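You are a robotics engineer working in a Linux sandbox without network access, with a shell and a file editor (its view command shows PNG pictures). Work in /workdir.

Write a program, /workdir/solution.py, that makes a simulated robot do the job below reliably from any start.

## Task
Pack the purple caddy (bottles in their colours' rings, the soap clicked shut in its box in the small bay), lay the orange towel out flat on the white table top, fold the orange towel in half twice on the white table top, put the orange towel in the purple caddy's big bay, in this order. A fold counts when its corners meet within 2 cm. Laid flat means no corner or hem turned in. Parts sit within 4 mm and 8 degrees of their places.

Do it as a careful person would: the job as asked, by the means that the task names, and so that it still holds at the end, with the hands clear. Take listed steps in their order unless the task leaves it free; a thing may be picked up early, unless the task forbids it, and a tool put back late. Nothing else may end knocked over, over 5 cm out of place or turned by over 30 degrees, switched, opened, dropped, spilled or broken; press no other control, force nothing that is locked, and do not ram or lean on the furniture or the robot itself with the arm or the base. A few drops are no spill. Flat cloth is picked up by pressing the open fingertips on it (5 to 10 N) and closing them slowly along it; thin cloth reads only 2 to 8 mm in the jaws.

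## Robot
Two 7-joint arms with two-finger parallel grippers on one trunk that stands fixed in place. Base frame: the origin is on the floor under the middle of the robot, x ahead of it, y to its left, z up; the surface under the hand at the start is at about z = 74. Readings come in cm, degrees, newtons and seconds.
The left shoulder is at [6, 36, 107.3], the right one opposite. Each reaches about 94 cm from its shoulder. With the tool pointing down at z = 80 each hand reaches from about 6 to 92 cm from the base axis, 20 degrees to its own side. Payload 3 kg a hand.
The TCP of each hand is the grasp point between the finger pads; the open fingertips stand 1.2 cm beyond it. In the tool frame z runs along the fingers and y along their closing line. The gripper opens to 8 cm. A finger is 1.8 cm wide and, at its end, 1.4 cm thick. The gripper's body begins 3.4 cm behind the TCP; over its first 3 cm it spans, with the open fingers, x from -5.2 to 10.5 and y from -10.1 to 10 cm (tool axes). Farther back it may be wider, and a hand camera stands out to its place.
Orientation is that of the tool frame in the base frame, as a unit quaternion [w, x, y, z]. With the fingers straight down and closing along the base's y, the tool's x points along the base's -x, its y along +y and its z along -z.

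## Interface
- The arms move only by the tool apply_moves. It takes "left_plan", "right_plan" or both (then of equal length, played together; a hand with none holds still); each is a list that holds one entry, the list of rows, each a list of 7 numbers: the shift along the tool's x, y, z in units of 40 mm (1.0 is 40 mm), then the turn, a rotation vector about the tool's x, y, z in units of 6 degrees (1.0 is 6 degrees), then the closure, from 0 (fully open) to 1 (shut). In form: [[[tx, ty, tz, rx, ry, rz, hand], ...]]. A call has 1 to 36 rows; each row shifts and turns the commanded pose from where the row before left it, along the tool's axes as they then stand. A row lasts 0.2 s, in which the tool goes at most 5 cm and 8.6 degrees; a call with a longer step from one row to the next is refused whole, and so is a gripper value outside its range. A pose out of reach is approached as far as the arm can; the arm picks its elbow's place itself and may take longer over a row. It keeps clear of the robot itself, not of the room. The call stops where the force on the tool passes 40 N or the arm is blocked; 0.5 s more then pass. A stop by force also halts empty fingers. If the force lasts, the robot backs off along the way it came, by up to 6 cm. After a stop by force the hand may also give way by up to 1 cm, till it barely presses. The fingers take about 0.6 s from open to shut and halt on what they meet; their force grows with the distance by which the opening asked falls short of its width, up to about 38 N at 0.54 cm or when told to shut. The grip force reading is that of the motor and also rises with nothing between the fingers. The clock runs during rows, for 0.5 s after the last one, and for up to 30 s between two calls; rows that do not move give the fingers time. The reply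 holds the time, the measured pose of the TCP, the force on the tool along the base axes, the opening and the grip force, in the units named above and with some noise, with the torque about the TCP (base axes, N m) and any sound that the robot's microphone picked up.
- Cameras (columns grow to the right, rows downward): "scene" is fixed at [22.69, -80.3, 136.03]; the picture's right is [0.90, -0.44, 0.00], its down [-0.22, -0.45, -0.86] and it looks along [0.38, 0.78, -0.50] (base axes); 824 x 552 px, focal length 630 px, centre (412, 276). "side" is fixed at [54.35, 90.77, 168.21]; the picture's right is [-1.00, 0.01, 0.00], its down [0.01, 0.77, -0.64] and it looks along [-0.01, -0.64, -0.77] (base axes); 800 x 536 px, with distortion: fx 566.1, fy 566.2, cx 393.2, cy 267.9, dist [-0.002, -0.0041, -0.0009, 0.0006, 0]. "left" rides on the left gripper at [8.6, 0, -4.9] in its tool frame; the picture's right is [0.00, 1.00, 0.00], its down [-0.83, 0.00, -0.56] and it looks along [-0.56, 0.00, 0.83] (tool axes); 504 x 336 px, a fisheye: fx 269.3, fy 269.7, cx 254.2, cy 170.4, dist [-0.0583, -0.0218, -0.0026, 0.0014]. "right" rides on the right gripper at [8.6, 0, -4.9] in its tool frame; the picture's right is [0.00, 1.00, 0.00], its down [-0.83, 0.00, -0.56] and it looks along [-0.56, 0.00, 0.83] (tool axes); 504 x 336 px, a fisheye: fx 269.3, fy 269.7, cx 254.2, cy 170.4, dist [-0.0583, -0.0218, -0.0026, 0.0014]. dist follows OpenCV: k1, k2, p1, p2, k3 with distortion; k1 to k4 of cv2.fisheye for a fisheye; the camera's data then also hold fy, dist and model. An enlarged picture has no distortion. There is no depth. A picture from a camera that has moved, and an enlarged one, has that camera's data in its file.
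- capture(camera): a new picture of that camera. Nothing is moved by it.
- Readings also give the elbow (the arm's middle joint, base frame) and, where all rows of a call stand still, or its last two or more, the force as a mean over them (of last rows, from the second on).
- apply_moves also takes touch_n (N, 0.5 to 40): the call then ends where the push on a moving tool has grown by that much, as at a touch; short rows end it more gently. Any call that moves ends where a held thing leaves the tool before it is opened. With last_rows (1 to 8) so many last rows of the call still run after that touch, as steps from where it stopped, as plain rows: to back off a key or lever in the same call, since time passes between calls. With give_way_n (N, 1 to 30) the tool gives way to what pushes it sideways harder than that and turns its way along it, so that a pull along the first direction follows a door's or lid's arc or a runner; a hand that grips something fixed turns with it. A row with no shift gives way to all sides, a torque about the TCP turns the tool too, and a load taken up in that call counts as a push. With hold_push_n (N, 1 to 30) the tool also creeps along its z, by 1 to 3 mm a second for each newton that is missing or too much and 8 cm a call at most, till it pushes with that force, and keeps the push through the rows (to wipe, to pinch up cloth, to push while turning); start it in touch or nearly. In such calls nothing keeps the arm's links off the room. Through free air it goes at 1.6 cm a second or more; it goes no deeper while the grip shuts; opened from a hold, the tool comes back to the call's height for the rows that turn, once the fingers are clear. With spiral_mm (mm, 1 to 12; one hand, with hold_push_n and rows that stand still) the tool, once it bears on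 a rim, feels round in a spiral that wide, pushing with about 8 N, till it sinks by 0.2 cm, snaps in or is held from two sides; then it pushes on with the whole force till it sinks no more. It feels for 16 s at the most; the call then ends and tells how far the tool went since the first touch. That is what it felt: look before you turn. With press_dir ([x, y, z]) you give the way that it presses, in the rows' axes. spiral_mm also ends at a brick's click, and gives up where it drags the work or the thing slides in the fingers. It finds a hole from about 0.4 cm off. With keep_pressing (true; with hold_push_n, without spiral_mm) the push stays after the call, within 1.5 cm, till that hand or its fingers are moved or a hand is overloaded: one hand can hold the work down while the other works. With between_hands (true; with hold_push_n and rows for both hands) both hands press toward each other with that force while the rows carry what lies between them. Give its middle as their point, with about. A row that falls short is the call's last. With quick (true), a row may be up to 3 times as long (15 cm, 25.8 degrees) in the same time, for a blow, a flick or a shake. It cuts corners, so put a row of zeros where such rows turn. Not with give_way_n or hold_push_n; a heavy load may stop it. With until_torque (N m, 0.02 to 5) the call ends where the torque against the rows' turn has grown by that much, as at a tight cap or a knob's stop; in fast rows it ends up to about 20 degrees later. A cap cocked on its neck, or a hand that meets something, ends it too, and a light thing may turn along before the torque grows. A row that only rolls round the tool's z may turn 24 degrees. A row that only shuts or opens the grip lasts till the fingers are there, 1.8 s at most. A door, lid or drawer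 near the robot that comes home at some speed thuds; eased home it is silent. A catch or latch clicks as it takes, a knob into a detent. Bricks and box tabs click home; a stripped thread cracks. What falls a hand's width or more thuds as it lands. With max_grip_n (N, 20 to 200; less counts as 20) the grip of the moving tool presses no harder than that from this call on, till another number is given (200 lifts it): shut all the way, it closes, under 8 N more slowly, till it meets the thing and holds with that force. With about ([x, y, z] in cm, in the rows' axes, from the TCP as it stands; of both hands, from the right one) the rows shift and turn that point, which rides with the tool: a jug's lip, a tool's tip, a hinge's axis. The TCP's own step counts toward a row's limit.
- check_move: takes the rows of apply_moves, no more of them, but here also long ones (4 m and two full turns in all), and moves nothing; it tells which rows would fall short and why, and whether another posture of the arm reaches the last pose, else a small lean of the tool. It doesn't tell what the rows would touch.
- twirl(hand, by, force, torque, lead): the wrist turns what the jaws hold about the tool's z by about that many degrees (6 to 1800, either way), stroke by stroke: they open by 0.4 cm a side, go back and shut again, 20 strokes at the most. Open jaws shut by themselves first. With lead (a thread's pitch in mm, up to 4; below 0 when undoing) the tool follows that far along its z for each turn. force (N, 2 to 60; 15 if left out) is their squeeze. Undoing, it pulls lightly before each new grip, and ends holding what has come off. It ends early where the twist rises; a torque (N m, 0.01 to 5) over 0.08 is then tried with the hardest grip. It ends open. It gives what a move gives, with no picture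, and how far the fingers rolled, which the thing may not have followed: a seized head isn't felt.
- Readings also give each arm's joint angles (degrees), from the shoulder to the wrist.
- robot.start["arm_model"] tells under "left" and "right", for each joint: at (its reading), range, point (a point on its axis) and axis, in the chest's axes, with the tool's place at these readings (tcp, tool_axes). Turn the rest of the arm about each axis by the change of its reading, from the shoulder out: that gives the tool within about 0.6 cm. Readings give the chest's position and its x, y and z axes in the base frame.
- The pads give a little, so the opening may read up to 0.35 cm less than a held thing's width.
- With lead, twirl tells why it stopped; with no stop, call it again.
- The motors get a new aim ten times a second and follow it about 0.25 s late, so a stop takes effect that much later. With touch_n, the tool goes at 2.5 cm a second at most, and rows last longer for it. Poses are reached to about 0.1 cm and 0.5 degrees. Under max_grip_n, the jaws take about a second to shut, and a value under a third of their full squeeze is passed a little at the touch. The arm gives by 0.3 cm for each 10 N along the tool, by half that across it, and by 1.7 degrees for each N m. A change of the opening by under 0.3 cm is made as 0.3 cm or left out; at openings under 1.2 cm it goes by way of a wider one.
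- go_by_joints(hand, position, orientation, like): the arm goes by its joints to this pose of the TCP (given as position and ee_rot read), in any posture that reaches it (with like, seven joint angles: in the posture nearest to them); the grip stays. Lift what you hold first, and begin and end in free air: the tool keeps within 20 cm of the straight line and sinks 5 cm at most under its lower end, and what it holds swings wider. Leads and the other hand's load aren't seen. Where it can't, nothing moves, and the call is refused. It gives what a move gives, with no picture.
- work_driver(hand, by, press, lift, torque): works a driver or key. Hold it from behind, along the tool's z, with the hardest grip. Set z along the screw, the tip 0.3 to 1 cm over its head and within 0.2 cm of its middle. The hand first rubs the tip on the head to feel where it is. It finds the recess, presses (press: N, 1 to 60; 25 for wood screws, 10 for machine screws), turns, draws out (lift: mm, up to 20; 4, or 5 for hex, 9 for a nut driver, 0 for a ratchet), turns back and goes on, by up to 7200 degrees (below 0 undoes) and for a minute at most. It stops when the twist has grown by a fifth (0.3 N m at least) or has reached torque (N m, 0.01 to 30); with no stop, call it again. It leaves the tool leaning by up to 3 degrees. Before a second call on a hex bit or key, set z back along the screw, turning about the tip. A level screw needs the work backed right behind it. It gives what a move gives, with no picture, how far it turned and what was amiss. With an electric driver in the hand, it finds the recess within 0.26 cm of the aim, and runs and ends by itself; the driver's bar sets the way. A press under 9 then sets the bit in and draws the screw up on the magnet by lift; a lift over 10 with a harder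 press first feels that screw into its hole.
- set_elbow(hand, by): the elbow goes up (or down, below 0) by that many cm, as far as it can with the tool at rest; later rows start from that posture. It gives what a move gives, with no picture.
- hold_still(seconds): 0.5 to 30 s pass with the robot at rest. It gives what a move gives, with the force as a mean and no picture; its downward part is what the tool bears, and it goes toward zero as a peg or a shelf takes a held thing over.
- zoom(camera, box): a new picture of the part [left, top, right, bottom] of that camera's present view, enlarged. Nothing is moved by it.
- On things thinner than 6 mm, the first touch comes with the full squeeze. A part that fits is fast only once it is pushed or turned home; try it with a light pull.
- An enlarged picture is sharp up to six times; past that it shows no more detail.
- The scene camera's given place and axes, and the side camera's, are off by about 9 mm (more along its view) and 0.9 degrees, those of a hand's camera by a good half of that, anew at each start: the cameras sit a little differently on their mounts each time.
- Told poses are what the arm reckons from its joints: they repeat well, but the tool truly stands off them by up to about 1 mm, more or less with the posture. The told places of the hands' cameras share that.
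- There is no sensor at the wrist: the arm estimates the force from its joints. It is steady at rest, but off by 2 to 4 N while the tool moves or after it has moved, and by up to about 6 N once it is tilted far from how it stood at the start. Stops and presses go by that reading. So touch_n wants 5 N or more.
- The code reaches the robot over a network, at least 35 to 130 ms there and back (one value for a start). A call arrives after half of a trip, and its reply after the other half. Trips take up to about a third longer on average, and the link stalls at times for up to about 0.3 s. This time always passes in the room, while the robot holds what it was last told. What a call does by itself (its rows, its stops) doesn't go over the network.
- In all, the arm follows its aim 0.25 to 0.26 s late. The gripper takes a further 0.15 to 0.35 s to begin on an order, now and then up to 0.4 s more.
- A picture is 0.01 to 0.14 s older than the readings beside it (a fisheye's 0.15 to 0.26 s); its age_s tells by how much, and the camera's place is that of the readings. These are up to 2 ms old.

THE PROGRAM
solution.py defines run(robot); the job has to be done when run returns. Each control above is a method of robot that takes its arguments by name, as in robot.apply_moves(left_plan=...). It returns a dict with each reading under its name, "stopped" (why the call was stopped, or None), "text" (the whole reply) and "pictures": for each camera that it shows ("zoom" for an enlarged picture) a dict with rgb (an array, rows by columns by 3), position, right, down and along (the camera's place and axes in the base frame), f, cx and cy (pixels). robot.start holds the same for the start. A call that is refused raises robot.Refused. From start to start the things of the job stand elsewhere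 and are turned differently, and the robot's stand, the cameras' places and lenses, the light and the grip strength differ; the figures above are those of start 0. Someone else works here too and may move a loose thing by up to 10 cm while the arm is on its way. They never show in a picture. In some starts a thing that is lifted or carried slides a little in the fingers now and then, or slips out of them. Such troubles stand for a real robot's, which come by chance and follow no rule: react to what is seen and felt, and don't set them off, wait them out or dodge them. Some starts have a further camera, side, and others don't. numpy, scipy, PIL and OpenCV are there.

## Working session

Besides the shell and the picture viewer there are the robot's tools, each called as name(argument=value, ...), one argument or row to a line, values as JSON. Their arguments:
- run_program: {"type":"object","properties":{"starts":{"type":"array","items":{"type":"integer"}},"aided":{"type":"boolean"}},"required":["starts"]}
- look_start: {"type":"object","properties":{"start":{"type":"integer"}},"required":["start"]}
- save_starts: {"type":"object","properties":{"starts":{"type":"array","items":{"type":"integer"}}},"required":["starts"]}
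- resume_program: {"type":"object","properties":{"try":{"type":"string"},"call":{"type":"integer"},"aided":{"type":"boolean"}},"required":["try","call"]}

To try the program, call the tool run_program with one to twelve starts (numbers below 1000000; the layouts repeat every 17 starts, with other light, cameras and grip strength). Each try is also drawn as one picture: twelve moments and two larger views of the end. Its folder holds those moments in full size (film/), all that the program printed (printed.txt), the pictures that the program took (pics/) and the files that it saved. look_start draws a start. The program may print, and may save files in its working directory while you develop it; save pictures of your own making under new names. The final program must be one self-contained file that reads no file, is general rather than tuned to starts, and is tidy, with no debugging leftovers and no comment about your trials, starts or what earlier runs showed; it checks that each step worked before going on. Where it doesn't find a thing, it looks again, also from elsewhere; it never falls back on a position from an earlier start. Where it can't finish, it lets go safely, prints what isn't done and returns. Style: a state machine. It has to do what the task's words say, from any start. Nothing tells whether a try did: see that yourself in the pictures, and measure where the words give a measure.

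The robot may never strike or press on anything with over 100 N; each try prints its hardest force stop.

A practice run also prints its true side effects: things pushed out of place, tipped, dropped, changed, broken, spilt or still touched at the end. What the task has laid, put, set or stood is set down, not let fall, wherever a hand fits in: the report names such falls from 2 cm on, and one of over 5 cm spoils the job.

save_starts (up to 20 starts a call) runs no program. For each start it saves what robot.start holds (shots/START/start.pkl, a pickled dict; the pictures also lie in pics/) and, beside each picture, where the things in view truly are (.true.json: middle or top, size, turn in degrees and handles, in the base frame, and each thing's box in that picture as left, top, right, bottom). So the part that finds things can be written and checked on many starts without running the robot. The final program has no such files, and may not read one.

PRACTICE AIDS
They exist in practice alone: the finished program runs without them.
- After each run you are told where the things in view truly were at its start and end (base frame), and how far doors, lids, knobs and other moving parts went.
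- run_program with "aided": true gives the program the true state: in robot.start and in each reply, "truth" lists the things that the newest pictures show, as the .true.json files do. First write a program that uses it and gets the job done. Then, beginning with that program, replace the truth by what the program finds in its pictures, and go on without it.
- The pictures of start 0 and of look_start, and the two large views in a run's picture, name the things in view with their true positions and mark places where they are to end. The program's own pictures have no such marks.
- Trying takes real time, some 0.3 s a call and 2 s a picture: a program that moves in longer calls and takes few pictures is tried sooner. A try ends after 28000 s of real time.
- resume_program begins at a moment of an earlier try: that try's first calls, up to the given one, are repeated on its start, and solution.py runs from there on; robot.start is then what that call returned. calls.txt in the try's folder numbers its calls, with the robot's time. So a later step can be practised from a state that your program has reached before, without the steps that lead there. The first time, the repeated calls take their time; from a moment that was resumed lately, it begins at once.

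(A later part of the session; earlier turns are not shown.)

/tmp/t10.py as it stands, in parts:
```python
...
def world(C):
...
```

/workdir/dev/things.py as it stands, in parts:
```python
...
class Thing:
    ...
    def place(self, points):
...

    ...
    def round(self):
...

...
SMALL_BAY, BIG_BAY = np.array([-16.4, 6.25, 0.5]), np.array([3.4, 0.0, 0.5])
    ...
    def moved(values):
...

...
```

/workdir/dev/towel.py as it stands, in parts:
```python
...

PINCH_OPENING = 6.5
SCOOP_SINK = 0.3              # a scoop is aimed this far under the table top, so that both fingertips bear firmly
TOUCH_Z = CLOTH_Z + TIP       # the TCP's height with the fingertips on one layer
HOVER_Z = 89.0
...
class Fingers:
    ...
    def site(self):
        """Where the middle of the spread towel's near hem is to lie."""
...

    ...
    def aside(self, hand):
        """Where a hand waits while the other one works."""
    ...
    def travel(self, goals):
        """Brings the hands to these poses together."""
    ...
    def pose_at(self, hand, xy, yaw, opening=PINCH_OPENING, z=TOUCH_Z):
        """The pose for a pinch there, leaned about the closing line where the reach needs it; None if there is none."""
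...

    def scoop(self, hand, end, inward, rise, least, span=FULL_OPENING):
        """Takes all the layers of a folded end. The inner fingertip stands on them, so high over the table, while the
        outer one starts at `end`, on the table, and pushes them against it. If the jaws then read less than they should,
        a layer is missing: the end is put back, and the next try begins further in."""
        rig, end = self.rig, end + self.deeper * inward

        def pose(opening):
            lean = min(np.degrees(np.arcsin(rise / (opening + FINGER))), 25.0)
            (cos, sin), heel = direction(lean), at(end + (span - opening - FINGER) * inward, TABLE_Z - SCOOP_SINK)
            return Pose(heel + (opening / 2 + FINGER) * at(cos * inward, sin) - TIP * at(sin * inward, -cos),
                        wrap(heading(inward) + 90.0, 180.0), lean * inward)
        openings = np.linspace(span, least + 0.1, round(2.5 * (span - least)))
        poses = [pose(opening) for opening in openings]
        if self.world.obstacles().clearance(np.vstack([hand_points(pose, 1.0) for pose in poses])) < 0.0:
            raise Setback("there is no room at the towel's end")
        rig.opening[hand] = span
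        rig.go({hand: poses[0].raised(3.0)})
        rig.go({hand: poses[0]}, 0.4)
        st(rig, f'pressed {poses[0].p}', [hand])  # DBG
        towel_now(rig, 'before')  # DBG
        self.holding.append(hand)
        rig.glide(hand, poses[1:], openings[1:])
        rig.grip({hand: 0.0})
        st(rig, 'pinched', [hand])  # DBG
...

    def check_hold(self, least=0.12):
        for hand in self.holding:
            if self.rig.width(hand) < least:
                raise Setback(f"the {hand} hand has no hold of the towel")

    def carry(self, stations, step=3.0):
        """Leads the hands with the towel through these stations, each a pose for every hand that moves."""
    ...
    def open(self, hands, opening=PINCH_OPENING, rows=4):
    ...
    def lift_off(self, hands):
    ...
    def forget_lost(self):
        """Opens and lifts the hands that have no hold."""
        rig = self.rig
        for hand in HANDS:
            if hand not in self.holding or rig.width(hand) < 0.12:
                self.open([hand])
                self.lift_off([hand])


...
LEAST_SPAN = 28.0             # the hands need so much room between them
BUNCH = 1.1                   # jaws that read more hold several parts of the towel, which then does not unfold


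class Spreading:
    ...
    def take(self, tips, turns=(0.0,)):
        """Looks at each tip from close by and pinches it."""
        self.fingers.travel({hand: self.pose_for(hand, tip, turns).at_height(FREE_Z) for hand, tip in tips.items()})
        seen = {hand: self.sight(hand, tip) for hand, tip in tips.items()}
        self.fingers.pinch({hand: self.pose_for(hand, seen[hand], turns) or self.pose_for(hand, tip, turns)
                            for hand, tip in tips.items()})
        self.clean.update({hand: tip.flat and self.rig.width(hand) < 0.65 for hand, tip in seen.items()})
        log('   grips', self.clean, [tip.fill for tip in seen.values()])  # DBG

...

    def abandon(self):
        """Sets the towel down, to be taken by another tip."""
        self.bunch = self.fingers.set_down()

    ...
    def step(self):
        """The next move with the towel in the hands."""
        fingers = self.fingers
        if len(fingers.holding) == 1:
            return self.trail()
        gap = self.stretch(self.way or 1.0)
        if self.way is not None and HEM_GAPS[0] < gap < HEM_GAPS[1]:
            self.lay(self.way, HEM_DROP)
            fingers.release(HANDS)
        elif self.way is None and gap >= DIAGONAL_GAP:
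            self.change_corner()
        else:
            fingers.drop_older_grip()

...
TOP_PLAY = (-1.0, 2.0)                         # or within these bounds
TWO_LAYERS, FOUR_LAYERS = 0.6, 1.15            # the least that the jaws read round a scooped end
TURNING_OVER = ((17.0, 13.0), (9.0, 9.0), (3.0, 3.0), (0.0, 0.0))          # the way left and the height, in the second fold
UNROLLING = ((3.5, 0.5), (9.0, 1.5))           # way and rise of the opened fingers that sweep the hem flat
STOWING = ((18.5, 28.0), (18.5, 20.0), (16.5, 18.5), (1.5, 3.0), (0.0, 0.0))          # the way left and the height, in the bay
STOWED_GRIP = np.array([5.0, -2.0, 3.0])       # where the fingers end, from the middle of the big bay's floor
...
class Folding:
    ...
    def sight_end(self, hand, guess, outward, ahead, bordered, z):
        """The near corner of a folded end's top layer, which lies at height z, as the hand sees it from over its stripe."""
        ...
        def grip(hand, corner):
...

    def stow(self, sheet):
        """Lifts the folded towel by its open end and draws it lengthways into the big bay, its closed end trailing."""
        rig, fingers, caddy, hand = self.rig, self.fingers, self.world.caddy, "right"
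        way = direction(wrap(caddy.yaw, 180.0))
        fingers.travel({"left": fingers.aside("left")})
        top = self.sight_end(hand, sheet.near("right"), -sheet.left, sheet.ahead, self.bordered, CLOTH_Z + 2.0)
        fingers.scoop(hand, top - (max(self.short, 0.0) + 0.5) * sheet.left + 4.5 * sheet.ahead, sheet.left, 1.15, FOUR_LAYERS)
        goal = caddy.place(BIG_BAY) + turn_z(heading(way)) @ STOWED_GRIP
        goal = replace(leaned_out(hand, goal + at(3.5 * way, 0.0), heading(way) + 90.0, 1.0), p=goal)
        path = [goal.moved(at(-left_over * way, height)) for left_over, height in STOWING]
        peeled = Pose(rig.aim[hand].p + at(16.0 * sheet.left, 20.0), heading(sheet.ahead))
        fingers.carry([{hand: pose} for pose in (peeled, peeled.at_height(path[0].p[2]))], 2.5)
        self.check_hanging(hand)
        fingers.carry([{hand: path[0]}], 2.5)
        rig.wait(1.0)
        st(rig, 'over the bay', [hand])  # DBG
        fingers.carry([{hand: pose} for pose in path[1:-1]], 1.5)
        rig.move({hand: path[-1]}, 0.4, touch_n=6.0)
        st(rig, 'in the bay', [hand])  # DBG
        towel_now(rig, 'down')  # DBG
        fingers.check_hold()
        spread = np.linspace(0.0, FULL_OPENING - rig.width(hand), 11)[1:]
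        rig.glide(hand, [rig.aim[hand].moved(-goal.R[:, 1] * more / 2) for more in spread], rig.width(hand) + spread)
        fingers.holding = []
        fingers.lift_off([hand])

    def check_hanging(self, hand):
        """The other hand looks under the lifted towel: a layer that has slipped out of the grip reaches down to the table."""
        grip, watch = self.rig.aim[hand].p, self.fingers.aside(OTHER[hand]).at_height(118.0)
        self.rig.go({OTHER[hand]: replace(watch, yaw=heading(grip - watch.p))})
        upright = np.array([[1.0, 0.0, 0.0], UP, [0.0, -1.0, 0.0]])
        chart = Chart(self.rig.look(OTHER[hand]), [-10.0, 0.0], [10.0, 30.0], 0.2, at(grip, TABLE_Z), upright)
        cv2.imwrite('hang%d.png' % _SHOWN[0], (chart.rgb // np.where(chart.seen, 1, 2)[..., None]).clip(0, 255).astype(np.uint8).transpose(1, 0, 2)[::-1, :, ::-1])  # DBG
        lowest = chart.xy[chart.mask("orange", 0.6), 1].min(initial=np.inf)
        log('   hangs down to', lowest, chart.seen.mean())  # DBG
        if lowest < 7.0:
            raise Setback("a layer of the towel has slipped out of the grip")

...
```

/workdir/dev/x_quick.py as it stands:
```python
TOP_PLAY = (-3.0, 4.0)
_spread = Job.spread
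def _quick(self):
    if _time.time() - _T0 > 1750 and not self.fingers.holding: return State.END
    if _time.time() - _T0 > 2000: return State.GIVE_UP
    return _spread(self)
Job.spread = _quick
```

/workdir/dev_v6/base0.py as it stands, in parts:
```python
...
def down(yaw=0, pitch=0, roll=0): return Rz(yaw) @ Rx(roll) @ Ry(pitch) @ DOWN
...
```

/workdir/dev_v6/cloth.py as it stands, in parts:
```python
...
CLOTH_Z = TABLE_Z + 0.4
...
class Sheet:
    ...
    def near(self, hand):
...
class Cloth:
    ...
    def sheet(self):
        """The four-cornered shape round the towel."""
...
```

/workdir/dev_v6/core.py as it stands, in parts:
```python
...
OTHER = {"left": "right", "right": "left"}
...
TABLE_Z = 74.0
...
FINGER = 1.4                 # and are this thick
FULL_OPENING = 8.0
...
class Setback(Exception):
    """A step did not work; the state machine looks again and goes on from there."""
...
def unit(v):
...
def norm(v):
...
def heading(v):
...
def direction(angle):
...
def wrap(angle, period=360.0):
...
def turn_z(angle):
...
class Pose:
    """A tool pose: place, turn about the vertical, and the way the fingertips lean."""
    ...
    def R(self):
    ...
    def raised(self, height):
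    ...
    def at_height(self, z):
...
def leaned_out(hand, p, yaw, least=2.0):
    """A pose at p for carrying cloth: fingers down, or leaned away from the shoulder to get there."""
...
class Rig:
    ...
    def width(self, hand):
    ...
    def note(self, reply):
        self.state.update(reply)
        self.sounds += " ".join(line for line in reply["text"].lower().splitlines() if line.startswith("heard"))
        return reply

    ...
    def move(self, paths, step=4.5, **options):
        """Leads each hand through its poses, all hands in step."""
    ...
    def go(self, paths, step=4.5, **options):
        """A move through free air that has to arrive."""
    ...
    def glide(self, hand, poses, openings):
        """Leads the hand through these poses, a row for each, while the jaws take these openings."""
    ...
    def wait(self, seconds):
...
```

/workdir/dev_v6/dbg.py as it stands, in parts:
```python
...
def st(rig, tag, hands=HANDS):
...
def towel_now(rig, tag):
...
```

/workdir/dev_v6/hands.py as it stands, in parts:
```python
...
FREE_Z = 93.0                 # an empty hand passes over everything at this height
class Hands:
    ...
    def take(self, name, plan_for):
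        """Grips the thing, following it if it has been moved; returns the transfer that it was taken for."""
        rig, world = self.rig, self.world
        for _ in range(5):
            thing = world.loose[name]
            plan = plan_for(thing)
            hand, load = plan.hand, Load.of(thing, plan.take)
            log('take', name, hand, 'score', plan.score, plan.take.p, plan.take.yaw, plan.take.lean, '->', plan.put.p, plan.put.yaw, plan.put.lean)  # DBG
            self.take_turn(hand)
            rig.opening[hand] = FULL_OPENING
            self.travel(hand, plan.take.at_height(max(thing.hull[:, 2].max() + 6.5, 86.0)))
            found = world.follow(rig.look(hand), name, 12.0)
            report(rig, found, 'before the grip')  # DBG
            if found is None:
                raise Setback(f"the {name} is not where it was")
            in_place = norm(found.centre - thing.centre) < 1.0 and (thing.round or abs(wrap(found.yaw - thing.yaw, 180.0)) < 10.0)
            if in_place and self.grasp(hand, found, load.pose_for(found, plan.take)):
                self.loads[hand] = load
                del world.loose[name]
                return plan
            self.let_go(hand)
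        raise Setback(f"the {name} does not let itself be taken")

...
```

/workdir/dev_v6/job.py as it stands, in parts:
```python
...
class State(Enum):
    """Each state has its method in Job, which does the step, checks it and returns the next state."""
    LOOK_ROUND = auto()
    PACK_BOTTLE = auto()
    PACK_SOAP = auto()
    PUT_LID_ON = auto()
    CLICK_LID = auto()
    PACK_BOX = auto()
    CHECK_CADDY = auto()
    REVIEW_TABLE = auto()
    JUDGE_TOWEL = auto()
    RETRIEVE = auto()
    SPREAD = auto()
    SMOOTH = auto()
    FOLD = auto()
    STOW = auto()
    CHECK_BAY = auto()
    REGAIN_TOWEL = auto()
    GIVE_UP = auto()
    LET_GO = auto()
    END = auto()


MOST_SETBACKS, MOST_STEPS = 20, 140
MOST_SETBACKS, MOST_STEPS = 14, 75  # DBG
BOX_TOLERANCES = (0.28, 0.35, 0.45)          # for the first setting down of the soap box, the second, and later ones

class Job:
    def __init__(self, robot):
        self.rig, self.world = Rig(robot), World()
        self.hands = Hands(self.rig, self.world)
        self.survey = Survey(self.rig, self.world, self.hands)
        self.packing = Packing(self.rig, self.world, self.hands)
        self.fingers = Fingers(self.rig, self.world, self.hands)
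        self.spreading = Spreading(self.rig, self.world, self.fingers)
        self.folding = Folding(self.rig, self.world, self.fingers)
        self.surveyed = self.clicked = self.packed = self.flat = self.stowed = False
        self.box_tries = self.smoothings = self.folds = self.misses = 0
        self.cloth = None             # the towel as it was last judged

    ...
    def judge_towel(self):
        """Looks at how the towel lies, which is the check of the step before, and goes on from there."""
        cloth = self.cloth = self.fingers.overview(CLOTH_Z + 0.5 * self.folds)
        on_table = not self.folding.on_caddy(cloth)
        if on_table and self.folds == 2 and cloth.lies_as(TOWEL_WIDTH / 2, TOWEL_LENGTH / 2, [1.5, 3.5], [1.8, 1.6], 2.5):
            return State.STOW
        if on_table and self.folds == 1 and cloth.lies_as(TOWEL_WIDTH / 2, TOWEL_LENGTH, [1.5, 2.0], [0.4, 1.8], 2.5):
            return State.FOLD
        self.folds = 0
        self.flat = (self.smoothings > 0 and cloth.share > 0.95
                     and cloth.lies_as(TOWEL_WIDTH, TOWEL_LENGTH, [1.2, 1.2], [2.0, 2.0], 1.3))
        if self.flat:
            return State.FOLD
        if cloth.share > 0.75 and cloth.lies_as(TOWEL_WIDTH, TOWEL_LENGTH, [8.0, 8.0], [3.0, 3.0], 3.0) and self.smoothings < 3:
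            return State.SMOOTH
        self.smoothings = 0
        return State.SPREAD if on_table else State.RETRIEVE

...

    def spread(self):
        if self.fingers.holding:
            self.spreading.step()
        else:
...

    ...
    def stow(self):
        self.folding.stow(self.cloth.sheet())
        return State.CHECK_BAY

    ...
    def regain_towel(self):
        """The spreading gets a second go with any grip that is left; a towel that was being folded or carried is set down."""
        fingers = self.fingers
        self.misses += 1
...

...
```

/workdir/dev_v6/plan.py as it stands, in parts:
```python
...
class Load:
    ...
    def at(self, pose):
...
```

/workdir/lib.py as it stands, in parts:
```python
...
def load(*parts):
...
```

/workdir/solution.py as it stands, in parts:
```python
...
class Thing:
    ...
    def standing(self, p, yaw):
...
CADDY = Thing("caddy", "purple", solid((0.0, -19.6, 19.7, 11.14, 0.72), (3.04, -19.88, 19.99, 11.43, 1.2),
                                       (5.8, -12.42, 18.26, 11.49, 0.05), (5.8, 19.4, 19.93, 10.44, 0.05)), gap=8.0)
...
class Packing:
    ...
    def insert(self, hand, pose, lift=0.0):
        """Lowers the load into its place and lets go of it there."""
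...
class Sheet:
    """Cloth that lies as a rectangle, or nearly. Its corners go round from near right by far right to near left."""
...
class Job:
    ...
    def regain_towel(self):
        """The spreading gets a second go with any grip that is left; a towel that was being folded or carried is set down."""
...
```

```bash
cd /workdir; cp -r dev dev_v7; python3 - <<'E'
import re
p='dev/towel.py'; s=open(p).read()
s=s.replace("def scoop(self, hand, end, inward, rise, least, span=FULL_OPENING):","def scoop(self, hand, end, inward, rise, least):")
s=s.replace("at(end + (span - opening - FINGER) * inward, TABLE_Z - SCOOP_SINK)","at(end + (FULL_OPENING - opening - FINGER) * inward, TABLE_Z - SCOOP_SINK)")
s=s.replace("np.linspace(span, least + 0.1, round(2.5 * (span - least)))","np.linspace(FULL_OPENING, least + 0.1, round(2.5 * (FULL_OPENING - least)))")
s=s.replace("rig.opening[hand] = span","rig.opening[hand] = FULL_OPENING")
a=s.index("    def stow(self, sheet):"); b=s.index("    def check_hanging(self, hand):")
s=s[:a]+'''    def stow(self, sheet, least):
        """Lifts the folded towel by its open end and, if the jaws still read this much, draws it into the big bay."""
        rig, fingers, caddy, hand = self.rig, self.fingers, self.world.caddy, "right"
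        way = direction(wrap(caddy.yaw, 180.0))
        fingers.travel({"left": fingers.aside("left")})
        top = self.sight_end(hand, sheet.near("right"), -sheet.left, sheet.ahead, self.bordered, CLOTH_Z + 2.0)
        fingers.scoop(hand, top - (max(self.short, 0.0) + 0.75) * sheet.left + 4.5 * sheet.ahead, sheet.left, 1.15, FOUR_LAYERS)
        peeled = Pose(rig.aim[hand].p + at(16.0 * sheet.left, 20.0), heading(sheet.ahead))
        fingers.carry([{hand: pose} for pose in (peeled, peeled.at_height(PACKET_HANG))], 2.5)
        self.check_hanging(hand)
        st(rig, 'hanging', [hand])  # DBG
        self.lay_lengthways(hand, caddy.place(BIG_BAY) + turn_z(heading(way)) @ STOWED_GRIP, way, least)

    def lay_lengthways(self, hand, place, way, least=0.0):
        """Draws the hanging towel down this way, its closed end trailing, and opens the jaws along it at that place."""
        rig, fingers = self.rig, self.fingers
        goal = replace(leaned_out(hand, place + at(3.5 * way, 0.0), heading(way) + 90.0, 1.0), p=place)
        path = [goal.moved(at(-left_over * way, height)) for left_over, height in STOWING]
        fingers.carry([{hand: pose} for pose in (rig.aim[hand].at_height(PACKET_HANG), path[0].at_height(PACKET_HANG))], 2.5)
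        rig.wait(1.0)
        st(rig, 'over the bay', [hand])  # DBG
        if rig.width(hand) < least:
            raise Setback("a layer of the towel has shifted in the grip")
        fingers.carry([{hand: pose} for pose in path[:-1]], 1.5)
        rig.move({hand: path[-1]}, 0.4, touch_n=6.0)
        st(rig, 'in the bay', [hand])  # DBG
        towel_now(rig, 'down')  # DBG
        fingers.check_hold()
        spread = np.linspace(0.0, FULL_OPENING - rig.width(hand), 11)[1:]
        rig.glide(hand, [rig.aim[hand].moved(-goal.R[:, 1] * more / 2) for more in spread], rig.width(hand) + spread)
        fingers.holding = []
        fingers.lift_off([hand])

    def lay_back(self):
        """Puts the folded towel back on the site."""
        self.lay_lengthways("right", at(self.fingers.site + [5.5, -14.0], TABLE_Z + STOWED_GRIP[2]), np.array([0.0, -1.0]))

'''+s[b:]
s=s.replace("STOWING = ((18.5, 28.0), (18.5, 20.0),","PACKET_HANG = 105.5                            # the height at which the folded towel is carried\nSTOWING = ((18.5, 20.0),")
s=s.replace("# the least that the jaws read round a scooped end\n","# the least that the jaws read round a scooped end\nALL_FAST = 1.16                                # and with the folded towel hanging from them, if no layer has shifted\n")
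s=s.replace('''    def abandon(self):
''','''    def undo(self, sheet, short):
        """Takes the folded towel by the corner of its top layer alone, which ends so much before the others."""
        rig, fingers, hand, inward = self.rig, self.fingers, "right", unit(sheet.ahead + sheet.left)
        corner = sheet.near(hand) + max(short, 0.0) * sheet.left
        pose = fingers.pose_at(hand, corner + 3.5 * inward, heading(inward), FULL_OPENING)
        if pose is None:
            raise Setback("the towel's corner is out of reach")
        fingers.travel({OTHER[hand]: fingers.aside(OTHER[hand])})
        fingers.travel({hand: pose.at_height(FREE_Z)})
        for height in TOP_LAYER:
            fingers.open([hand], FULL_OPENING, 1)
            rig.go({hand: pose.raised(4.5)})
            rig.go({hand: pose.raised(height)}, 0.5)
            for rows in (6, 2):
                rig.grip({hand: 0.0}, rows)
            st(rig, f'top layer {height}', [hand])  # DBG
            if rig.width(hand) > EMPTY:
                break
        fingers.holding = [hand]
        fingers.check_hold()
        self.way, self.clean = None, {hand: rig.width(hand) < ONE_LAYER, OTHER[hand]: False}

    def abandon(self):
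''')
s=s.replace("tip.flat and self.rig.width(hand) < 0.65","tip.flat and self.rig.width(hand) < ONE_LAYER")
s=s.replace("BUNCH = 1.1                   # jaws that read more hold several parts of the towel, which then does not unfold\n",
 "ONE_LAYER = 0.65              # jaws that read less hold a single layer\nBUNCH = 1.1                   # jaws that read more hold several parts of the towel, which then does not unfold\nTOP_LAYER = (1.8, 1.4, 1.0)   # heights at which the fingertips feel for the top one of four layers\n")
s=s.replace("def check_hold(self, least=0.12):","def check_hold(self, least=EMPTY):").replace("rig.width(hand) < 0.12:","rig.width(hand) < EMPTY:")
s=s.replace("PINCH_OPENING = 6.5\n","PINCH_OPENING = 6.5\nEMPTY = 0.12                  # shut jaws that read less hold nothing\n")
open(p,'w').write(s)

p='dev/job.py'; s=open(p).read()
s=s.replace("    RETRIEVE = auto()\n","    RETRIEVE = auto()\n    UNFOLD = auto()\n")
s=s.replace('''            return State.FOLD
        self.folds = 0
''','''            return State.FOLD
        if on_table and self.folds and cloth.share < 0.35:
            return State.UNFOLD
        self.folds = 0
''')
s=s.replace('''    def spread(self):
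''','''    def unfold(self):
        self.folds = self.smoothings = 0
        self.flat = False
        self.spreading.undo(self.cloth.sheet(), self.folding.short)
        return State.SPREAD

    def spread(self):
''')
s=s.replace('''        self.folding.stow(self.cloth.sheet())
''','''        self.folding.stow(self.cloth.sheet(), ALL_FAST if self.refolds < MOST_REFOLDS else EMPTY)
''')
s=s.replace("self.folds = self.misses = 0","self.folds = self.refolds = self.misses = 0")
s=s.replace('''        fingers = self.fingers
        self.misses += 1
        fingers.forget_lost()
        if fingers.holding and self.flat:
''','''        fingers, lifted = self.fingers, bool(self.fingers.holding) and self.folds == 2
        self.misses += 1
        if lifted:
            self.folds, self.refolds = 1, self.refolds + 1
        fingers.forget_lost()
        if fingers.holding and lifted:
            self.folding.lay_back()
        elif fingers.holding and self.flat:
''')
s=s.replace('''        """The spreading gets a second go with any grip that is left; a towel that was being folded or carried is set down."""''',
'''        """The spreading gets a second go with any grip that is left; a towel that was being folded or carried is set down.
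        The second fold of a towel that was lifted in vain no longer counts."""''')
s=s.replace("MOST_SETBACKS, MOST_STEPS = 20, 140\nMOST_SETBACKS, MOST_STEPS = 14, 75  # DBG\n","MOST_SETBACKS, MOST_STEPS, MOST_REFOLDS = 20, 140, 3\n")
open(p,'w').write(s)
E
cat dev/cloth.py dev/hands.py
```

```text
# ------------------------------------------------------------ seeing cloth

TOWEL_LENGTH, TOWEL_WIDTH = 45.7, 27.7
CLOTH_Z = TABLE_Z + 0.4
STRIPE_WIDTH = 2.3            # also that of the pale border along one short hem
STRIPE_TO_END = 10.3          # from the middle of an outer stripe to where the orange ends


@dataclass(frozen=True, eq=False)
class Tip:
    """A point of the towel's outline. `fill` is the cloth's share of a circle round it: a quarter at a flat corner."""
    p: np.ndarray
    inward: np.ndarray
    fill: float

    @property
    def flat(self):
        return 0.21 < self.fill < 0.34


@dataclass(frozen=True, eq=False)
class Sheet:
    """Cloth that lies as a rectangle, or nearly. Its corners go round from near right by far right to near left."""
    corners: np.ndarray

    @property
    def centre(self):
        return self.corners.mean(axis=0)

    @property
    def ahead(self):
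        return unit(self.corners[1] + self.corners[2] - 2.0 * self.centre)

    @property
    def left(self):
        return direction(heading(self.ahead) + 90.0)

    @property
    def sides(self):
        """The lengths of the right, far, left and near side."""
        return np.linalg.norm(np.roll(self.corners, -1, axis=0) - self.corners, axis=1)

    def near(self, hand):
        return self.corners[3 if hand == "left" else 0]

    def far(self, hand):
        return self.corners[2 if hand == "left" else 1]


class Cloth:
    """The towel as one view shows it from above, taken to lie at height z."""

    def __init__(self, view, low, high, z=CLOTH_Z):
        self.chart = chart = Chart(view, low - 3.0, high + 3.0, 0.2, UP * z)
        parts = chart.parts(chart.mask("orange", 0.3), 5.0, 15.0) + [np.zeros_like(chart.seen)]
        on_table = ((chart.xy > low + 0.5) & (chart.xy < high - 0.5)).all(axis=2)
        self.orange = parts[0]
        both = self.orange | self.cream(on_table & chart.seen)
        self.mask = ndimage.binary_fill_holes(~chart.grown(~chart.grown(both, 0.7), 0.7))
        self.border = chart.border(self.mask) if self.mask.any() else np.zeros((0, 2))
        self.share = self.mask.sum() * chart.cell ** 2 / (TOWEL_LENGTH * TOWEL_WIDTH)
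        self.whole = not (chart.grown(self.mask, 1.0) & ~chart.seen).any()

    def cream(self, table):
        """The stripes beside the orange: they are a little warmer in colour than the table near them."""
        chart, orange = self.chart, self.orange
        red, _, blue = cv2.split(cv2.GaussianBlur(chart.rgb, (0, 0), 0.2 / chart.cell))
        warmth = (red - blue) / (red + blue + 1.0)
        beside = chart.grown(orange, 2.5)
        bare = (table & ~beside & (chart.saturation < 0.18)).astype(np.float32)
        total, weight = (cv2.GaussianBlur(image, (0, 0), 2.0 / chart.cell) for image in (warmth * bare, bare))
        cream = table & beside & ~orange & (warmth - total / (weight + 1e-4) > 0.033)
        return chart.grown(~chart.grown(~cream, 0.45), 0.45)

    def slant(self):
        """How the stripes on top run: near 1 from near right to far left, near -1 from near left to far right."""
        inner = ~self.chart.grown(~self.mask, 1.2)
        dx, dy = (change[inner] for change in np.gradient(cv2.GaussianBlur(self.orange.astype(np.float32), (0, 0), 2.0)))
        return float(-2.0 * (dx @ dy) / (dx @ dx + dy @ dy + 1e-6))

    def tips(self):
        """The points that stick out, the sharpest first."""
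        chart, found = self.chart, []
        disc = chart.disc(4.0).astype(np.float32)
        fills = cv2.filter2D((self.mask | ~chart.seen).astype(np.float32), -1, disc / disc.sum())[chart.cells(self.border)]
        inside = chart.xy[self.mask]
        for k in np.argsort(fills):
            p = self.border[k]
            if fills[k] < 0.41 and all(norm(p - tip.p) > 5.0 for tip in found):
                near = inside[np.linalg.norm(inside - p, axis=1) < 5.0]
                found.append(Tip(p, unit(near.mean(axis=0) - p), float(fills[k])))
        return found

    def corner(self, guess, outwards, reach=7.0):
        """Where the two hems meet that face these ways near the guess; None if they don't both show."""
        points = self.border[~self.chart.grown(~self.chart.seen, 0.6)[self.chart.cells(self.border)]]
        offsets = (points - guess) @ np.transpose(outwards)
        hems = [offsets[(offsets[:, 1 - k] > -reach) & (offsets[:, 1 - k] < -1.5) & (offsets[:, k] > offsets[:, 1 - k])
                        & (offsets[:, k] < reach), k] for k in (0, 1)]
        if min(len(hem) for hem in hems) < 8:
            return None
        return guess + np.array([np.median(hem) + self.chart.cell / 2 for hem in hems]) @ outwards

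    def bordered(self, outward):
        """Whether the pale border is at the end that faces this way."""
        return (self.chart.xy[self.mask].mean(axis=0) - self.chart.xy[self.orange].mean(axis=0)) @ outward > 0.0

    def end(self, guess, outward, ahead, bordered):
        """The top layer's near corner at the end that faces this way, as told by the stripe next to it,
        since the border hardly shows on the table. None if there is no such stripe near the guess."""
        chart, axes, hem = self.chart, np.array([outward, ahead]), STRIPE_TO_END + STRIPE_WIDTH * bordered
        out, across = np.moveaxis((chart.xy - guess) @ axes.T, -1, 0)
        beside = across[self.orange & (abs(out + 6.0) < 3.0) & (abs(across) < 4.0)]
        if len(beside) * chart.cell ** 2 < 6.0:
            return None
        near = np.percentile(beside, 1.0)
        stripe = out[chart.seen & ~self.orange & (abs(out + hem + 0.5) < 4.0) & (abs(across - near - 3.5) < 2.0)]
        log('   stripe', len(stripe) * chart.cell ** 2 / 4.0, len(stripe) and stripe.std())  # DBG
        if abs(len(stripe) * chart.cell ** 2 / 4.0 - STRIPE_WIDTH) > 1.0:
            return None
        return guess + np.array([np.median(stripe) + hem, near]) @ axes

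    def sheet(self):
        """The four-cornered shape round the towel."""
        *_, angle = cv2.minAreaRect(self.border.astype(np.float32))
        axes = np.array([direction(wrap(angle, 90.0) + quarter) for quarter in (0.0, 90.0)])
        corners = []
        for signs in ((-1, -1), (1, -1), (1, 1), (-1, 1)):
            outwards = axes * np.array(signs)[:, None]
            corner = self.border[np.argmax(self.border @ outwards.sum(axis=0))]
            for _ in range(2):
                found = self.corner(corner, outwards)
                corner = corner if found is None else found
            corners.append(corner)
        return Sheet(np.array(corners))

    def gap(self, point):
        """How far this point is from the towel's outline."""
        return float(np.linalg.norm(self.border - point, axis=1).min(initial=np.inf))

    def lies_as(self, width, length, short, over, blunt):
        """Whether the towel fills a rectangle of this size: its sides no more than so much short or over,
        and no corner more than so much blunt."""
        sheet = self.sheet()
        excess = sheet.sides - [width, length, width, length]
        return (self.whole and (excess > -np.array(short * 2)).all() and (excess < over * 2).all()
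                and max(self.gap(corner) for corner in sheet.corners) < blunt)


# --------------------------------------------------------------- the hands

GATE = {h: Pose(np.array([30.0, 48.0 * SIDE[h], 110.0]), 10.0 * SIDE[h]) for h in HANDS}
PARK = {h: Pose(np.array([18.0, 70.0 * SIDE[h], 110.0]), 30.0 * SIDE[h]) for h in HANDS}
FREE_Z = 93.0                 # an empty hand passes over everything at this height


class Hands:
    """Moves over the table, and taking and setting down rigid things."""

    def __init__(self, rig, world):
        self.rig, self.world = rig, world
        self.loads = {}               # hand: the thing that it holds

    def over_table(self, pose):
        """The nearest pose in which the hand can turn without passing the table's left edge."""
        return replace(pose, p=np.minimum(pose.p, [np.inf, self.world.high[1] - 9.0, np.inf]))

    def route(self, hand, goal):
        """Up, round and down to the goal."""
        start = self.rig.aim[hand]
        across = arc(hand, self.over_table(start), self.over_table(goal), 8)
        return [pose.at_height(max(pose.p[2], FREE_Z)) for pose in [start] + across + [goal]] + [goal]

    def travel(self, hand, goal):
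        rig = self.rig
        if self.parked(hand):
            rig.go({hand: GATE[hand]})
        if abs(rig.arms[hand].posture(rig.aim[hand]) - rig.joints(hand)).max() > 60.0:
            rig.go({hand: self.route(hand, self.home(hand))})
            rig.untwist(hand)
        rig.go({hand: self.route(hand, goal)})

    def home(self, hand):
        """A pose high over the table's near side in which the arm is at ease."""
        y = np.clip(self.rig.aim[hand].p[1], *sorted((SIDE[hand] * 5.0, SIDE[hand] * 45.0)))
        return Pose(np.array([45.0, min(y, self.world.high[1] - 18.0), 106.0]))

    def parked(self, hand):
        return norm(self.rig.aim[hand].p - PARK[hand].p) < 10.0

    def park(self, hand):
        if not self.parked(hand):
            self.travel(hand, GATE[hand])
            self.rig.go({hand: PARK[hand]})

    def take_turn(self, hand):
        self.park(OTHER[hand])

    def take(self, name, plan_for):
        """Grips the thing, following it if it has been moved; returns the transfer that it was taken for."""
        rig, world = self.rig, self.world
        for _ in range(5):
            thing = world.loose[name]
            plan = plan_for(thing)
            hand, load = plan.hand, Load.of(thing, plan.take)
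            log('take', name, hand, 'score', plan.score, plan.take.p, plan.take.yaw, plan.take.lean, '->', plan.put.p, plan.put.yaw, plan.put.lean)  # DBG
            self.take_turn(hand)
            rig.opening[hand] = FULL_OPENING
            self.travel(hand, plan.take.at_height(max(thing.hull[:, 2].max() + 6.5, 86.0)))
            found = world.follow(rig.look(hand), name, 12.0)
            report(rig, found, 'before the grip')  # DBG
            if found is None:
                raise Setback(f"the {name} is not where it was")
            in_place = norm(found.centre - thing.centre) < 1.0 and (thing.round or abs(wrap(found.yaw - thing.yaw, 180.0)) < 10.0)
            if in_place and self.grasp(hand, found, load.pose_for(found, plan.take)):
                self.loads[hand] = load
                del world.loose[name]
                return plan
            self.let_go(hand)
        raise Setback(f"the {name} does not let itself be taken")

    def grasp(self, hand, thing, pose):
        """Feels the open fingers down round the thing and shuts them; tells whether they hold it."""
        rig, width = self.rig, grip_width(thing, pose)
        rig.opening[hand] = width + PLAY_TO_TAKE
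        rig.go({hand: pose.at_height(thing.hull[:, 2].max() + TIP + 1.0)})
        if rig.move({hand: pose}, 0.5, touch_n=8.0):
            st(rig, 'MISS met something', [hand])  # DBG
            return False
        rig.settle(hand, pose)
        rig.grip({hand: 0.0})
        st(rig, 'gripped' if abs(rig.width(hand) - width) < 0.4 else 'MISS', [hand])  # DBG
        return abs(rig.width(hand) - width) < 0.4

    def check_grip(self, hand, width, name):
        if abs(self.rig.width(hand) - width) > 0.4:
            raise Setback(f"the jaws read {self.rig.width(hand):.1f} cm, not {width:.1f}, round the {name}")

    def carry(self, hand, goal, margin=1.8):
        """Lifts the load clear of all that is on its way and brings it to hover over the goal."""
        rig, load, width = self.rig, self.loads[hand], self.rig.width(hand)
        start, goal = rig.aim[hand], unwound(hand, goal)
        spin = goal.yaw - start.yaw
        ends = [self.over_table(pose) if abs(spin) > 15.0 else pose for pose in (start, goal)]
        way = self.world.low_way(hand, load.thing, ends[0].p[:2], ends[1].p[:2])
        shares = np.linspace(0.0, 1.0, max(len(way), 2 + int(abs(spin) / 7.0)))
        way = np.array([np.interp(shares, np.linspace(0.0, 1.0, len(way)), column) for column in way.T]).T
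        poses = [start] + [replace(start.spun(s * spin), p=at(xy, start.p[2])) for s, xy in zip(shares, way)] + [goal]
        poses = [start] + [a.toward(b, s) for a, b in zip(poses, poses[1:])
                           for s in np.linspace(0.0, 1.0, 2 + int(norm(b.p[:2] - a.p[:2]) / 3.0 + norm(b.lean - a.lean) / 8.0))[1:]]
        obstacles = self.world.obstacles()
        clouds = [np.vstack([hand_points(pose, width), load.at(pose).hull]) for pose in poses]
        height = margin + max(pose.p[2] + (obstacles.ground(cloud, 1.5) - cloud[:, 2]).max() for pose, cloud in zip(poses, clouds))
        log('   carry', len(poses), 'height', height - start.p[2])  # DBG
        rig.go({hand: [pose.at_height(height) for pose in poses]}, 2.5)
        self.check_grip(hand, width, load.thing.name)

    def lower(self, hand, pose, force=8.0, margin=1.8):
        """Carries the load over its place and feels it down; returns by how much it stayed too high."""
        rig, width = self.rig, self.rig.width(hand)
        self.carry(hand, pose, margin)
        rig.settle(hand, pose.at_height(rig.aim[hand].p[2]))
        for _ in range(3):
            rig.move({hand: rig.aim[hand].at_height(pose.p[2] - 0.4)}, 0.3, touch_n=force)
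            st(rig, 'lowered', [hand])  # DBG
            if rig.pose(hand).p[2] - pose.p[2] < 0.9:
                break
        self.check_grip(hand, width, self.loads[hand].thing.name)
        return rig.pose(hand).p[2] - pose.p[2]

    def release(self, hand):
        """Opens the fingers and draws them up; returns the thing where it was left."""
        rig = self.rig
        thing = self.loads.pop(hand).at(rig.pose(hand))
        rig.grip({hand: max(grip_width(thing, rig.pose(hand)), rig.width(hand)) + PLAY_TO_LEAVE})
        rig.go({hand: rig.aim[hand].at_height(max(thing.hull[:, 2].max() + 6.5, 86.0))}, 3.0)
        rig.opening[hand] = FULL_OPENING
        return thing

    def let_go(self, hand):
        """Sets down what the hand may still hold, on a free spot, and leaves the hand open and clear."""
        rig, world = self.rig, self.world
        if hand in self.loads:
            load = self.loads[hand]
            thing = load.at(rig.aim[hand])
            if rig.width(hand) > 1.5:
                spot = world.free_spots(thing, thing.centre)[0]
                pose = load.pose_for(thing.on_table(), rig.aim[hand]) if thing.R[2, 2] > 0.8 else rig.aim[hand]
                pose = pose.moved(at(spot - thing.centre, TABLE_Z - load.at(pose).hull[:, 2].min()))
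                self.lower(hand, pose, 6.0, 3.0)
            world.loose[thing.name] = self.release(hand)
        elif rig.aim[hand].p[2] < FREE_Z:
            rig.grip({hand: rig.width(hand) + 1.0})
            rig.go({hand: rig.aim[hand].at_height(FREE_Z)}, 3.0)
        rig.opening[hand] = FULL_OPENING

    def poke(self, thing):
        """Brings a hand over the thing; returns it and its pose with the fingertips on the thing's top."""
        obstacles, top = self.world.obstacles(thing.name), at(thing.centre, thing.hull[:, 2].max() + TIP)

        def ease(option):
            hand, pose = option
            room = min(reach_margin(hand, pose.raised(6.0)), obstacles.clearance(hand_points(pose, 1.0)), 1.5)
            return room - 0.5 * self.parked(hand) - 0.001 * abs(wrap(pose.yaw - self.rig.aim[hand].yaw))
        hand, pose = max(((hand, leaned_out(hand, top, thing.yaw + spin)) for hand in HANDS
                          for spin in np.arange(0.0, 360.0, 45.0)), key=lambda option: ease(option) - 0.1 * norm(option[1].lean))
        self.take_turn(hand)
        if norm(self.rig.aim[hand].p - pose.p) > 8.0 or abs(wrap(pose.yaw - self.rig.aim[hand].yaw)) > 10.0:
            self.travel(hand, pose.raised(6.0))
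        return hand, pose

    def drag(self, thing):
        """Draws a thing that is hemmed in toward free room, with the fingertips pressed on its top."""
        rig = self.rig
        pull = 5.0 * unit(at(self.world.free_spots(thing, (thing.centre + HANDY) / 2)[0] - thing.centre, 0.0))
        hand, pose = self.poke(thing)
        rig.opening[hand] = 1.0
        rig.go({hand: [pose.raised(5.0), pose.raised(2.0)]}, 1.0)
        if rig.move({hand: pose.raised(-2.0)}, 0.3, touch_n=6.0):
            rig.move({hand: [rig.aim[hand].raised(-0.1), rig.aim[hand].moved(pull - 0.1 * UP)]}, 0.4, touch_n=15.0)
```

```bash
cd /workdir; for s in 107 111; do echo == $s; ls runs/127_start$s | head -30 | tr '\n' ' '; grep -n -i -E 'force|stop' runs/127_start$s/calls.txt | head; grep -n -i -E 'SETBACK|passed|40 N' runs/127_start$s/log.txt | cut -c1-250; done; head -20 runs/127_start107/calls.txt | cut -c1-200
```

```text
== 107
calls.txt film film.png log.txt pics printed.txt solution.py t01_over.png t02_over.png t03_close.png t04_close.png t05_close.png t06_over.png t07_close.png t08_over.png t09_close.png t10_close.png t11_over.png t12_close.png t13_close.png t14_close.png t15_over.png t16_close.png t17_over.png t18_close.png t19_over.png t20_over.png t21_close.png t22_close.png t23_close.png 149:[ 894] SETBACK Setback('the right hand has no hold of the towel') 614.8 l [71.04, 22.11, 110.16] F[-2.2, 0.5, -2.3] w0.47 J[26, 21, -17, 87, 6, 74, -82] r [70.71, -9.99, 110.42] F[0.5, -2.4, 0.0] w0.0 J[21, 27, 2, 77, 0, 76, -68] heard: snap None
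== 111
calls.txt film film.png log.txt pics printed.txt solution.py t01_over.png t02_over.png t03_close.png t04_close.png t05_close.png t06_close.png t07_over.png t08_close.png t09_over.png t10_close.png t11_close.png t12_close.png t13_over.png t14_close.png t15_over.png t16_over.png t17_close.png t18_close.png t19_close.png t20_close.png t21_over.png t22_over.png t23_close.png 113:[ 608] SETBACK Setback('the left hand did not get to [ 38.8  36.9 110. ]: stopped in row 8 (right hand): the held thing left the tool; the commanded pose is now the measured one') 477.4 l [42.51, 39.67, 94.5] F[-0.4, 0.4, -0.1] w0.49 J[12, -20, -
1 3.0 s apply_moves
2 4.1 s hold_still
3 4.2 s capture
4 7.2 s apply_moves
5 8.2 s hold_still
6 8.3 s capture
7 10.2 s hold_still
8 10.2 s capture
9 13.4 s apply_moves
10 14.4 s hold_still
11 14.5 s capture
12 17.5 s apply_moves
13 18.6 s hold_still
14 18.6 s capture
15 25.9 s apply_moves
16 27.7 s apply_moves
17 32.2 s apply_moves
18 33.3 s hold_still
19 33.4 s capture
20 39.6 s apply_moves
```

```bash
cd /workdir; python3 - <<'E'
p='dev/towel.py'; s=open(p).read()
s=s.replace('''            fingers.open([hand], FULL_OPENING, 1)
            rig.go({hand: pose.raised(4.5)})
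''','''            rig.opening[hand] = FULL_OPENING
            rig.go({hand: pose.raised(4.5)})
''')
s=s.replace('''        fingers.holding = [hand]
        fingers.check_hold()
        self.way, self.clean = None,''','''        fingers.holding = [hand]
        fingers.check_hold()
        self.way, self.clean = None,''')
open(p,'w').write(s)
p='dev/core.py'; s=open(p).read()
s=s.replace('''        self.state.update(reply)
''','''        self.state.update(reply)
        if reply.get('stopped') and 'touch' not in reply['stopped']: st(self, 'STOP ' + reply['stopped'] + ' IN ' + ' '.join(f.name for f in __import__('traceback').extract_stack()[-7:-1]))  # DBG
''')
open(p,'w').write(s)
open('dev/x_cap.py','w').write('''
_spread = Job.spread
def _capped(self):
    if _time.time() - _T0 > 3300: return State.GIVE_UP
    return _spread(self)
Job.spread = _capped
''')
E
grep -h -o "stopped in row[^;]*" runs/127_start*/log.txt | sed -E 's/[0-9]+/N/g' | sort | uniq -c | sort -rn | head; ./build.sh core view things plan world hands survey packing cloth towel dbg job x_cap
```

```text
     80 stopped in row N (left hand): the force on the tool changed by as much as was asked
     67 stopped in row N (right hand): the force on the tool changed by as much as was asked
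     11 stopped in row N (right hand): the held thing left the tool
      4 stopped in row N (left hand): the held thing left the tool
2575 solution.py
```

```bash
cd /workdir; sed -i "s/'touch' not in reply\['stopped'\]/'was asked' not in reply['stopped']/" dev/core.py; ./build.sh core view things plan world hands survey packing cloth towel dbg job x_cap; cat > /tmp/dry.py <<'E'
import pickle, os, sys, numpy as np
os.chdir('/tmp'); sys.path.insert(0,'/workdir')
import solution as S
from scipy.spatial.transform import Rotation as Ro
class Fake:
    class Refused(Exception): pass
    def __init__(s):
        s.start=pickle.load(open('/workdir/shots/200/start.pkl','rb')); s.st={k:v for k,v in s.start.items()}; s.rows=0; s.w=0.4
    def apply_moves(s, **k):
        for h in S.HANDS:
            for r in k.get(h+'_plan',[[]])[0]:
                w,x,y,z=s.st[h+'_ee_rot']; R=Ro.from_quat([x,y,z,w])
                assert np.linalg.norm(r[:3])*4<=5.001 and np.linalg.norm(r[3:6])*6<=8.6, r
                s.st[h+'_position']=list(np.array(s.st[h+'_position'])+R.apply(np.array(r[:3])*4))
                x,y,z,w=(R*Ro.from_rotvec(np.array(r[3:6])*6,degrees=True)).as_quat(); s.st[h+'_ee_rot']=[w,x,y,z]
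                s.st[h+'_gripper_width']=max(8*(1-r[6]),s.w); s.rows+=1
            if h+'_plan' in k: print(h,len(k[h+'_plan'][0]),np.round(s.st[h+'_position'],1),round(s.st[h+'_gripper_width'],2))
        s.st['stopped']=None; s.st['text']=''; return dict(s.st)
    def hold_still(s,**k): return dict(s.st)
    def go_by_joints(s,**k): return dict(s.st)
r=Fake(); job=S.Job(r); w=job.world
job.rig.mounts,w.low,w.high,p,yaw,w.rings=pickle.load(open('/workdir/runs/126_start111/world.pkl','rb'))
w.caddy=S.CADDY.standing(p,yaw); w.loose={}; w.towel=[]; job.packed=job.flat=True; job.folds=2
site=job.fingers.site; print(site)
c=site+np.array([[2,-22],[15.5,-22],[15.5,1],[2,1]],float)
class C: 
    def sheet(s): return S.Sheet(c)
job.cloth=C(); job.folding.sight_end=lambda h,g,*a:g; job.folding.check_hanging=lambda h:None
r.w=1.155
try: job.stow()
except S.Setback as e: print('SETBACK',e)
print(job.regain_towel(), job.folds, job.refolds, job.fingers.holding)
r.w=0.4
print(job.unfold(), job.fingers.holding, job.spreading.clean)
job.fingers.holding=[]; job.rig.opening['right']=8.; r.w=1.25; job.folds=2
print(job.stow())
E
python3 /tmp/dry.py
```

```text
2575 solution.py
[41.         21.23686161]
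left 20 [ 32.   55.2 108. ] 8.0
right 9 [47.5  2.3 78.6] 8.0
right 8 [47.5  2.3 75.6] 8.0
right 16 [47.5  5.2 75.6] 1.25
right 1 [47.5  5.2 75.6] 1.16
right 15 [ 47.5  21.2 105.5] 1.16
right 21 [ 48.1 -26.9 105.5] 1.16
SETBACK a layer of the towel has shifted in the grip
left 4 [ 32.   55.2 108. ] 6.5
left 1 [ 32.   55.2 108. ] 6.5
left 1 [ 32.   55.2 108. ] 6.5
right 23 [ 46.5  25.7 105.5] 1.16
right 23 [46.5  8.7 80. ] 1.16
right 9 [46.5  7.2 77. ] 1.16
right 10 [46.5  3.8 77. ] 8.0
right 8 [46.5  3.8 93. ] 8.0
State.JUDGE_TOWEL 1 1 []
left 16 [ 32.   55.2 108. ] 8.0
right 12 [45.5  1.7 93. ] 8.0
right 3 [45.5  1.7 80.1] 8.0
right 6 [45.5  1.7 77.4] 8.0
right 6 [45.5  1.7 77.4] 0.4
right 2 [45.5  1.7 77.4] 0.4
State.SPREAD ['right'] {'right': True, 'left': False}
left 16 [ 32.   55.2 108. ] 8.0
right 6 [47.5  2.3 78.6] 8.0
right 8 [47.5  2.3 75.6] 8.0
right 16 [47.5  5.2 75.6] 1.25
right 1 [47.5  5.2 75.6] 1.25
right 15 [ 47.5  21.2 105.5] 1.25
right 21 [ 48.1 -26.9 105.5] 1.25
right 23 [ 65.1 -26.9  80.5] 1.25
right 9 [ 66.6 -26.9  77.5] 1.25
right 10 [ 70.  -26.9  77.5] 8.0
right 8 [ 70.  -26.9  93. ] 8.0
State.CHECK_BAY
```

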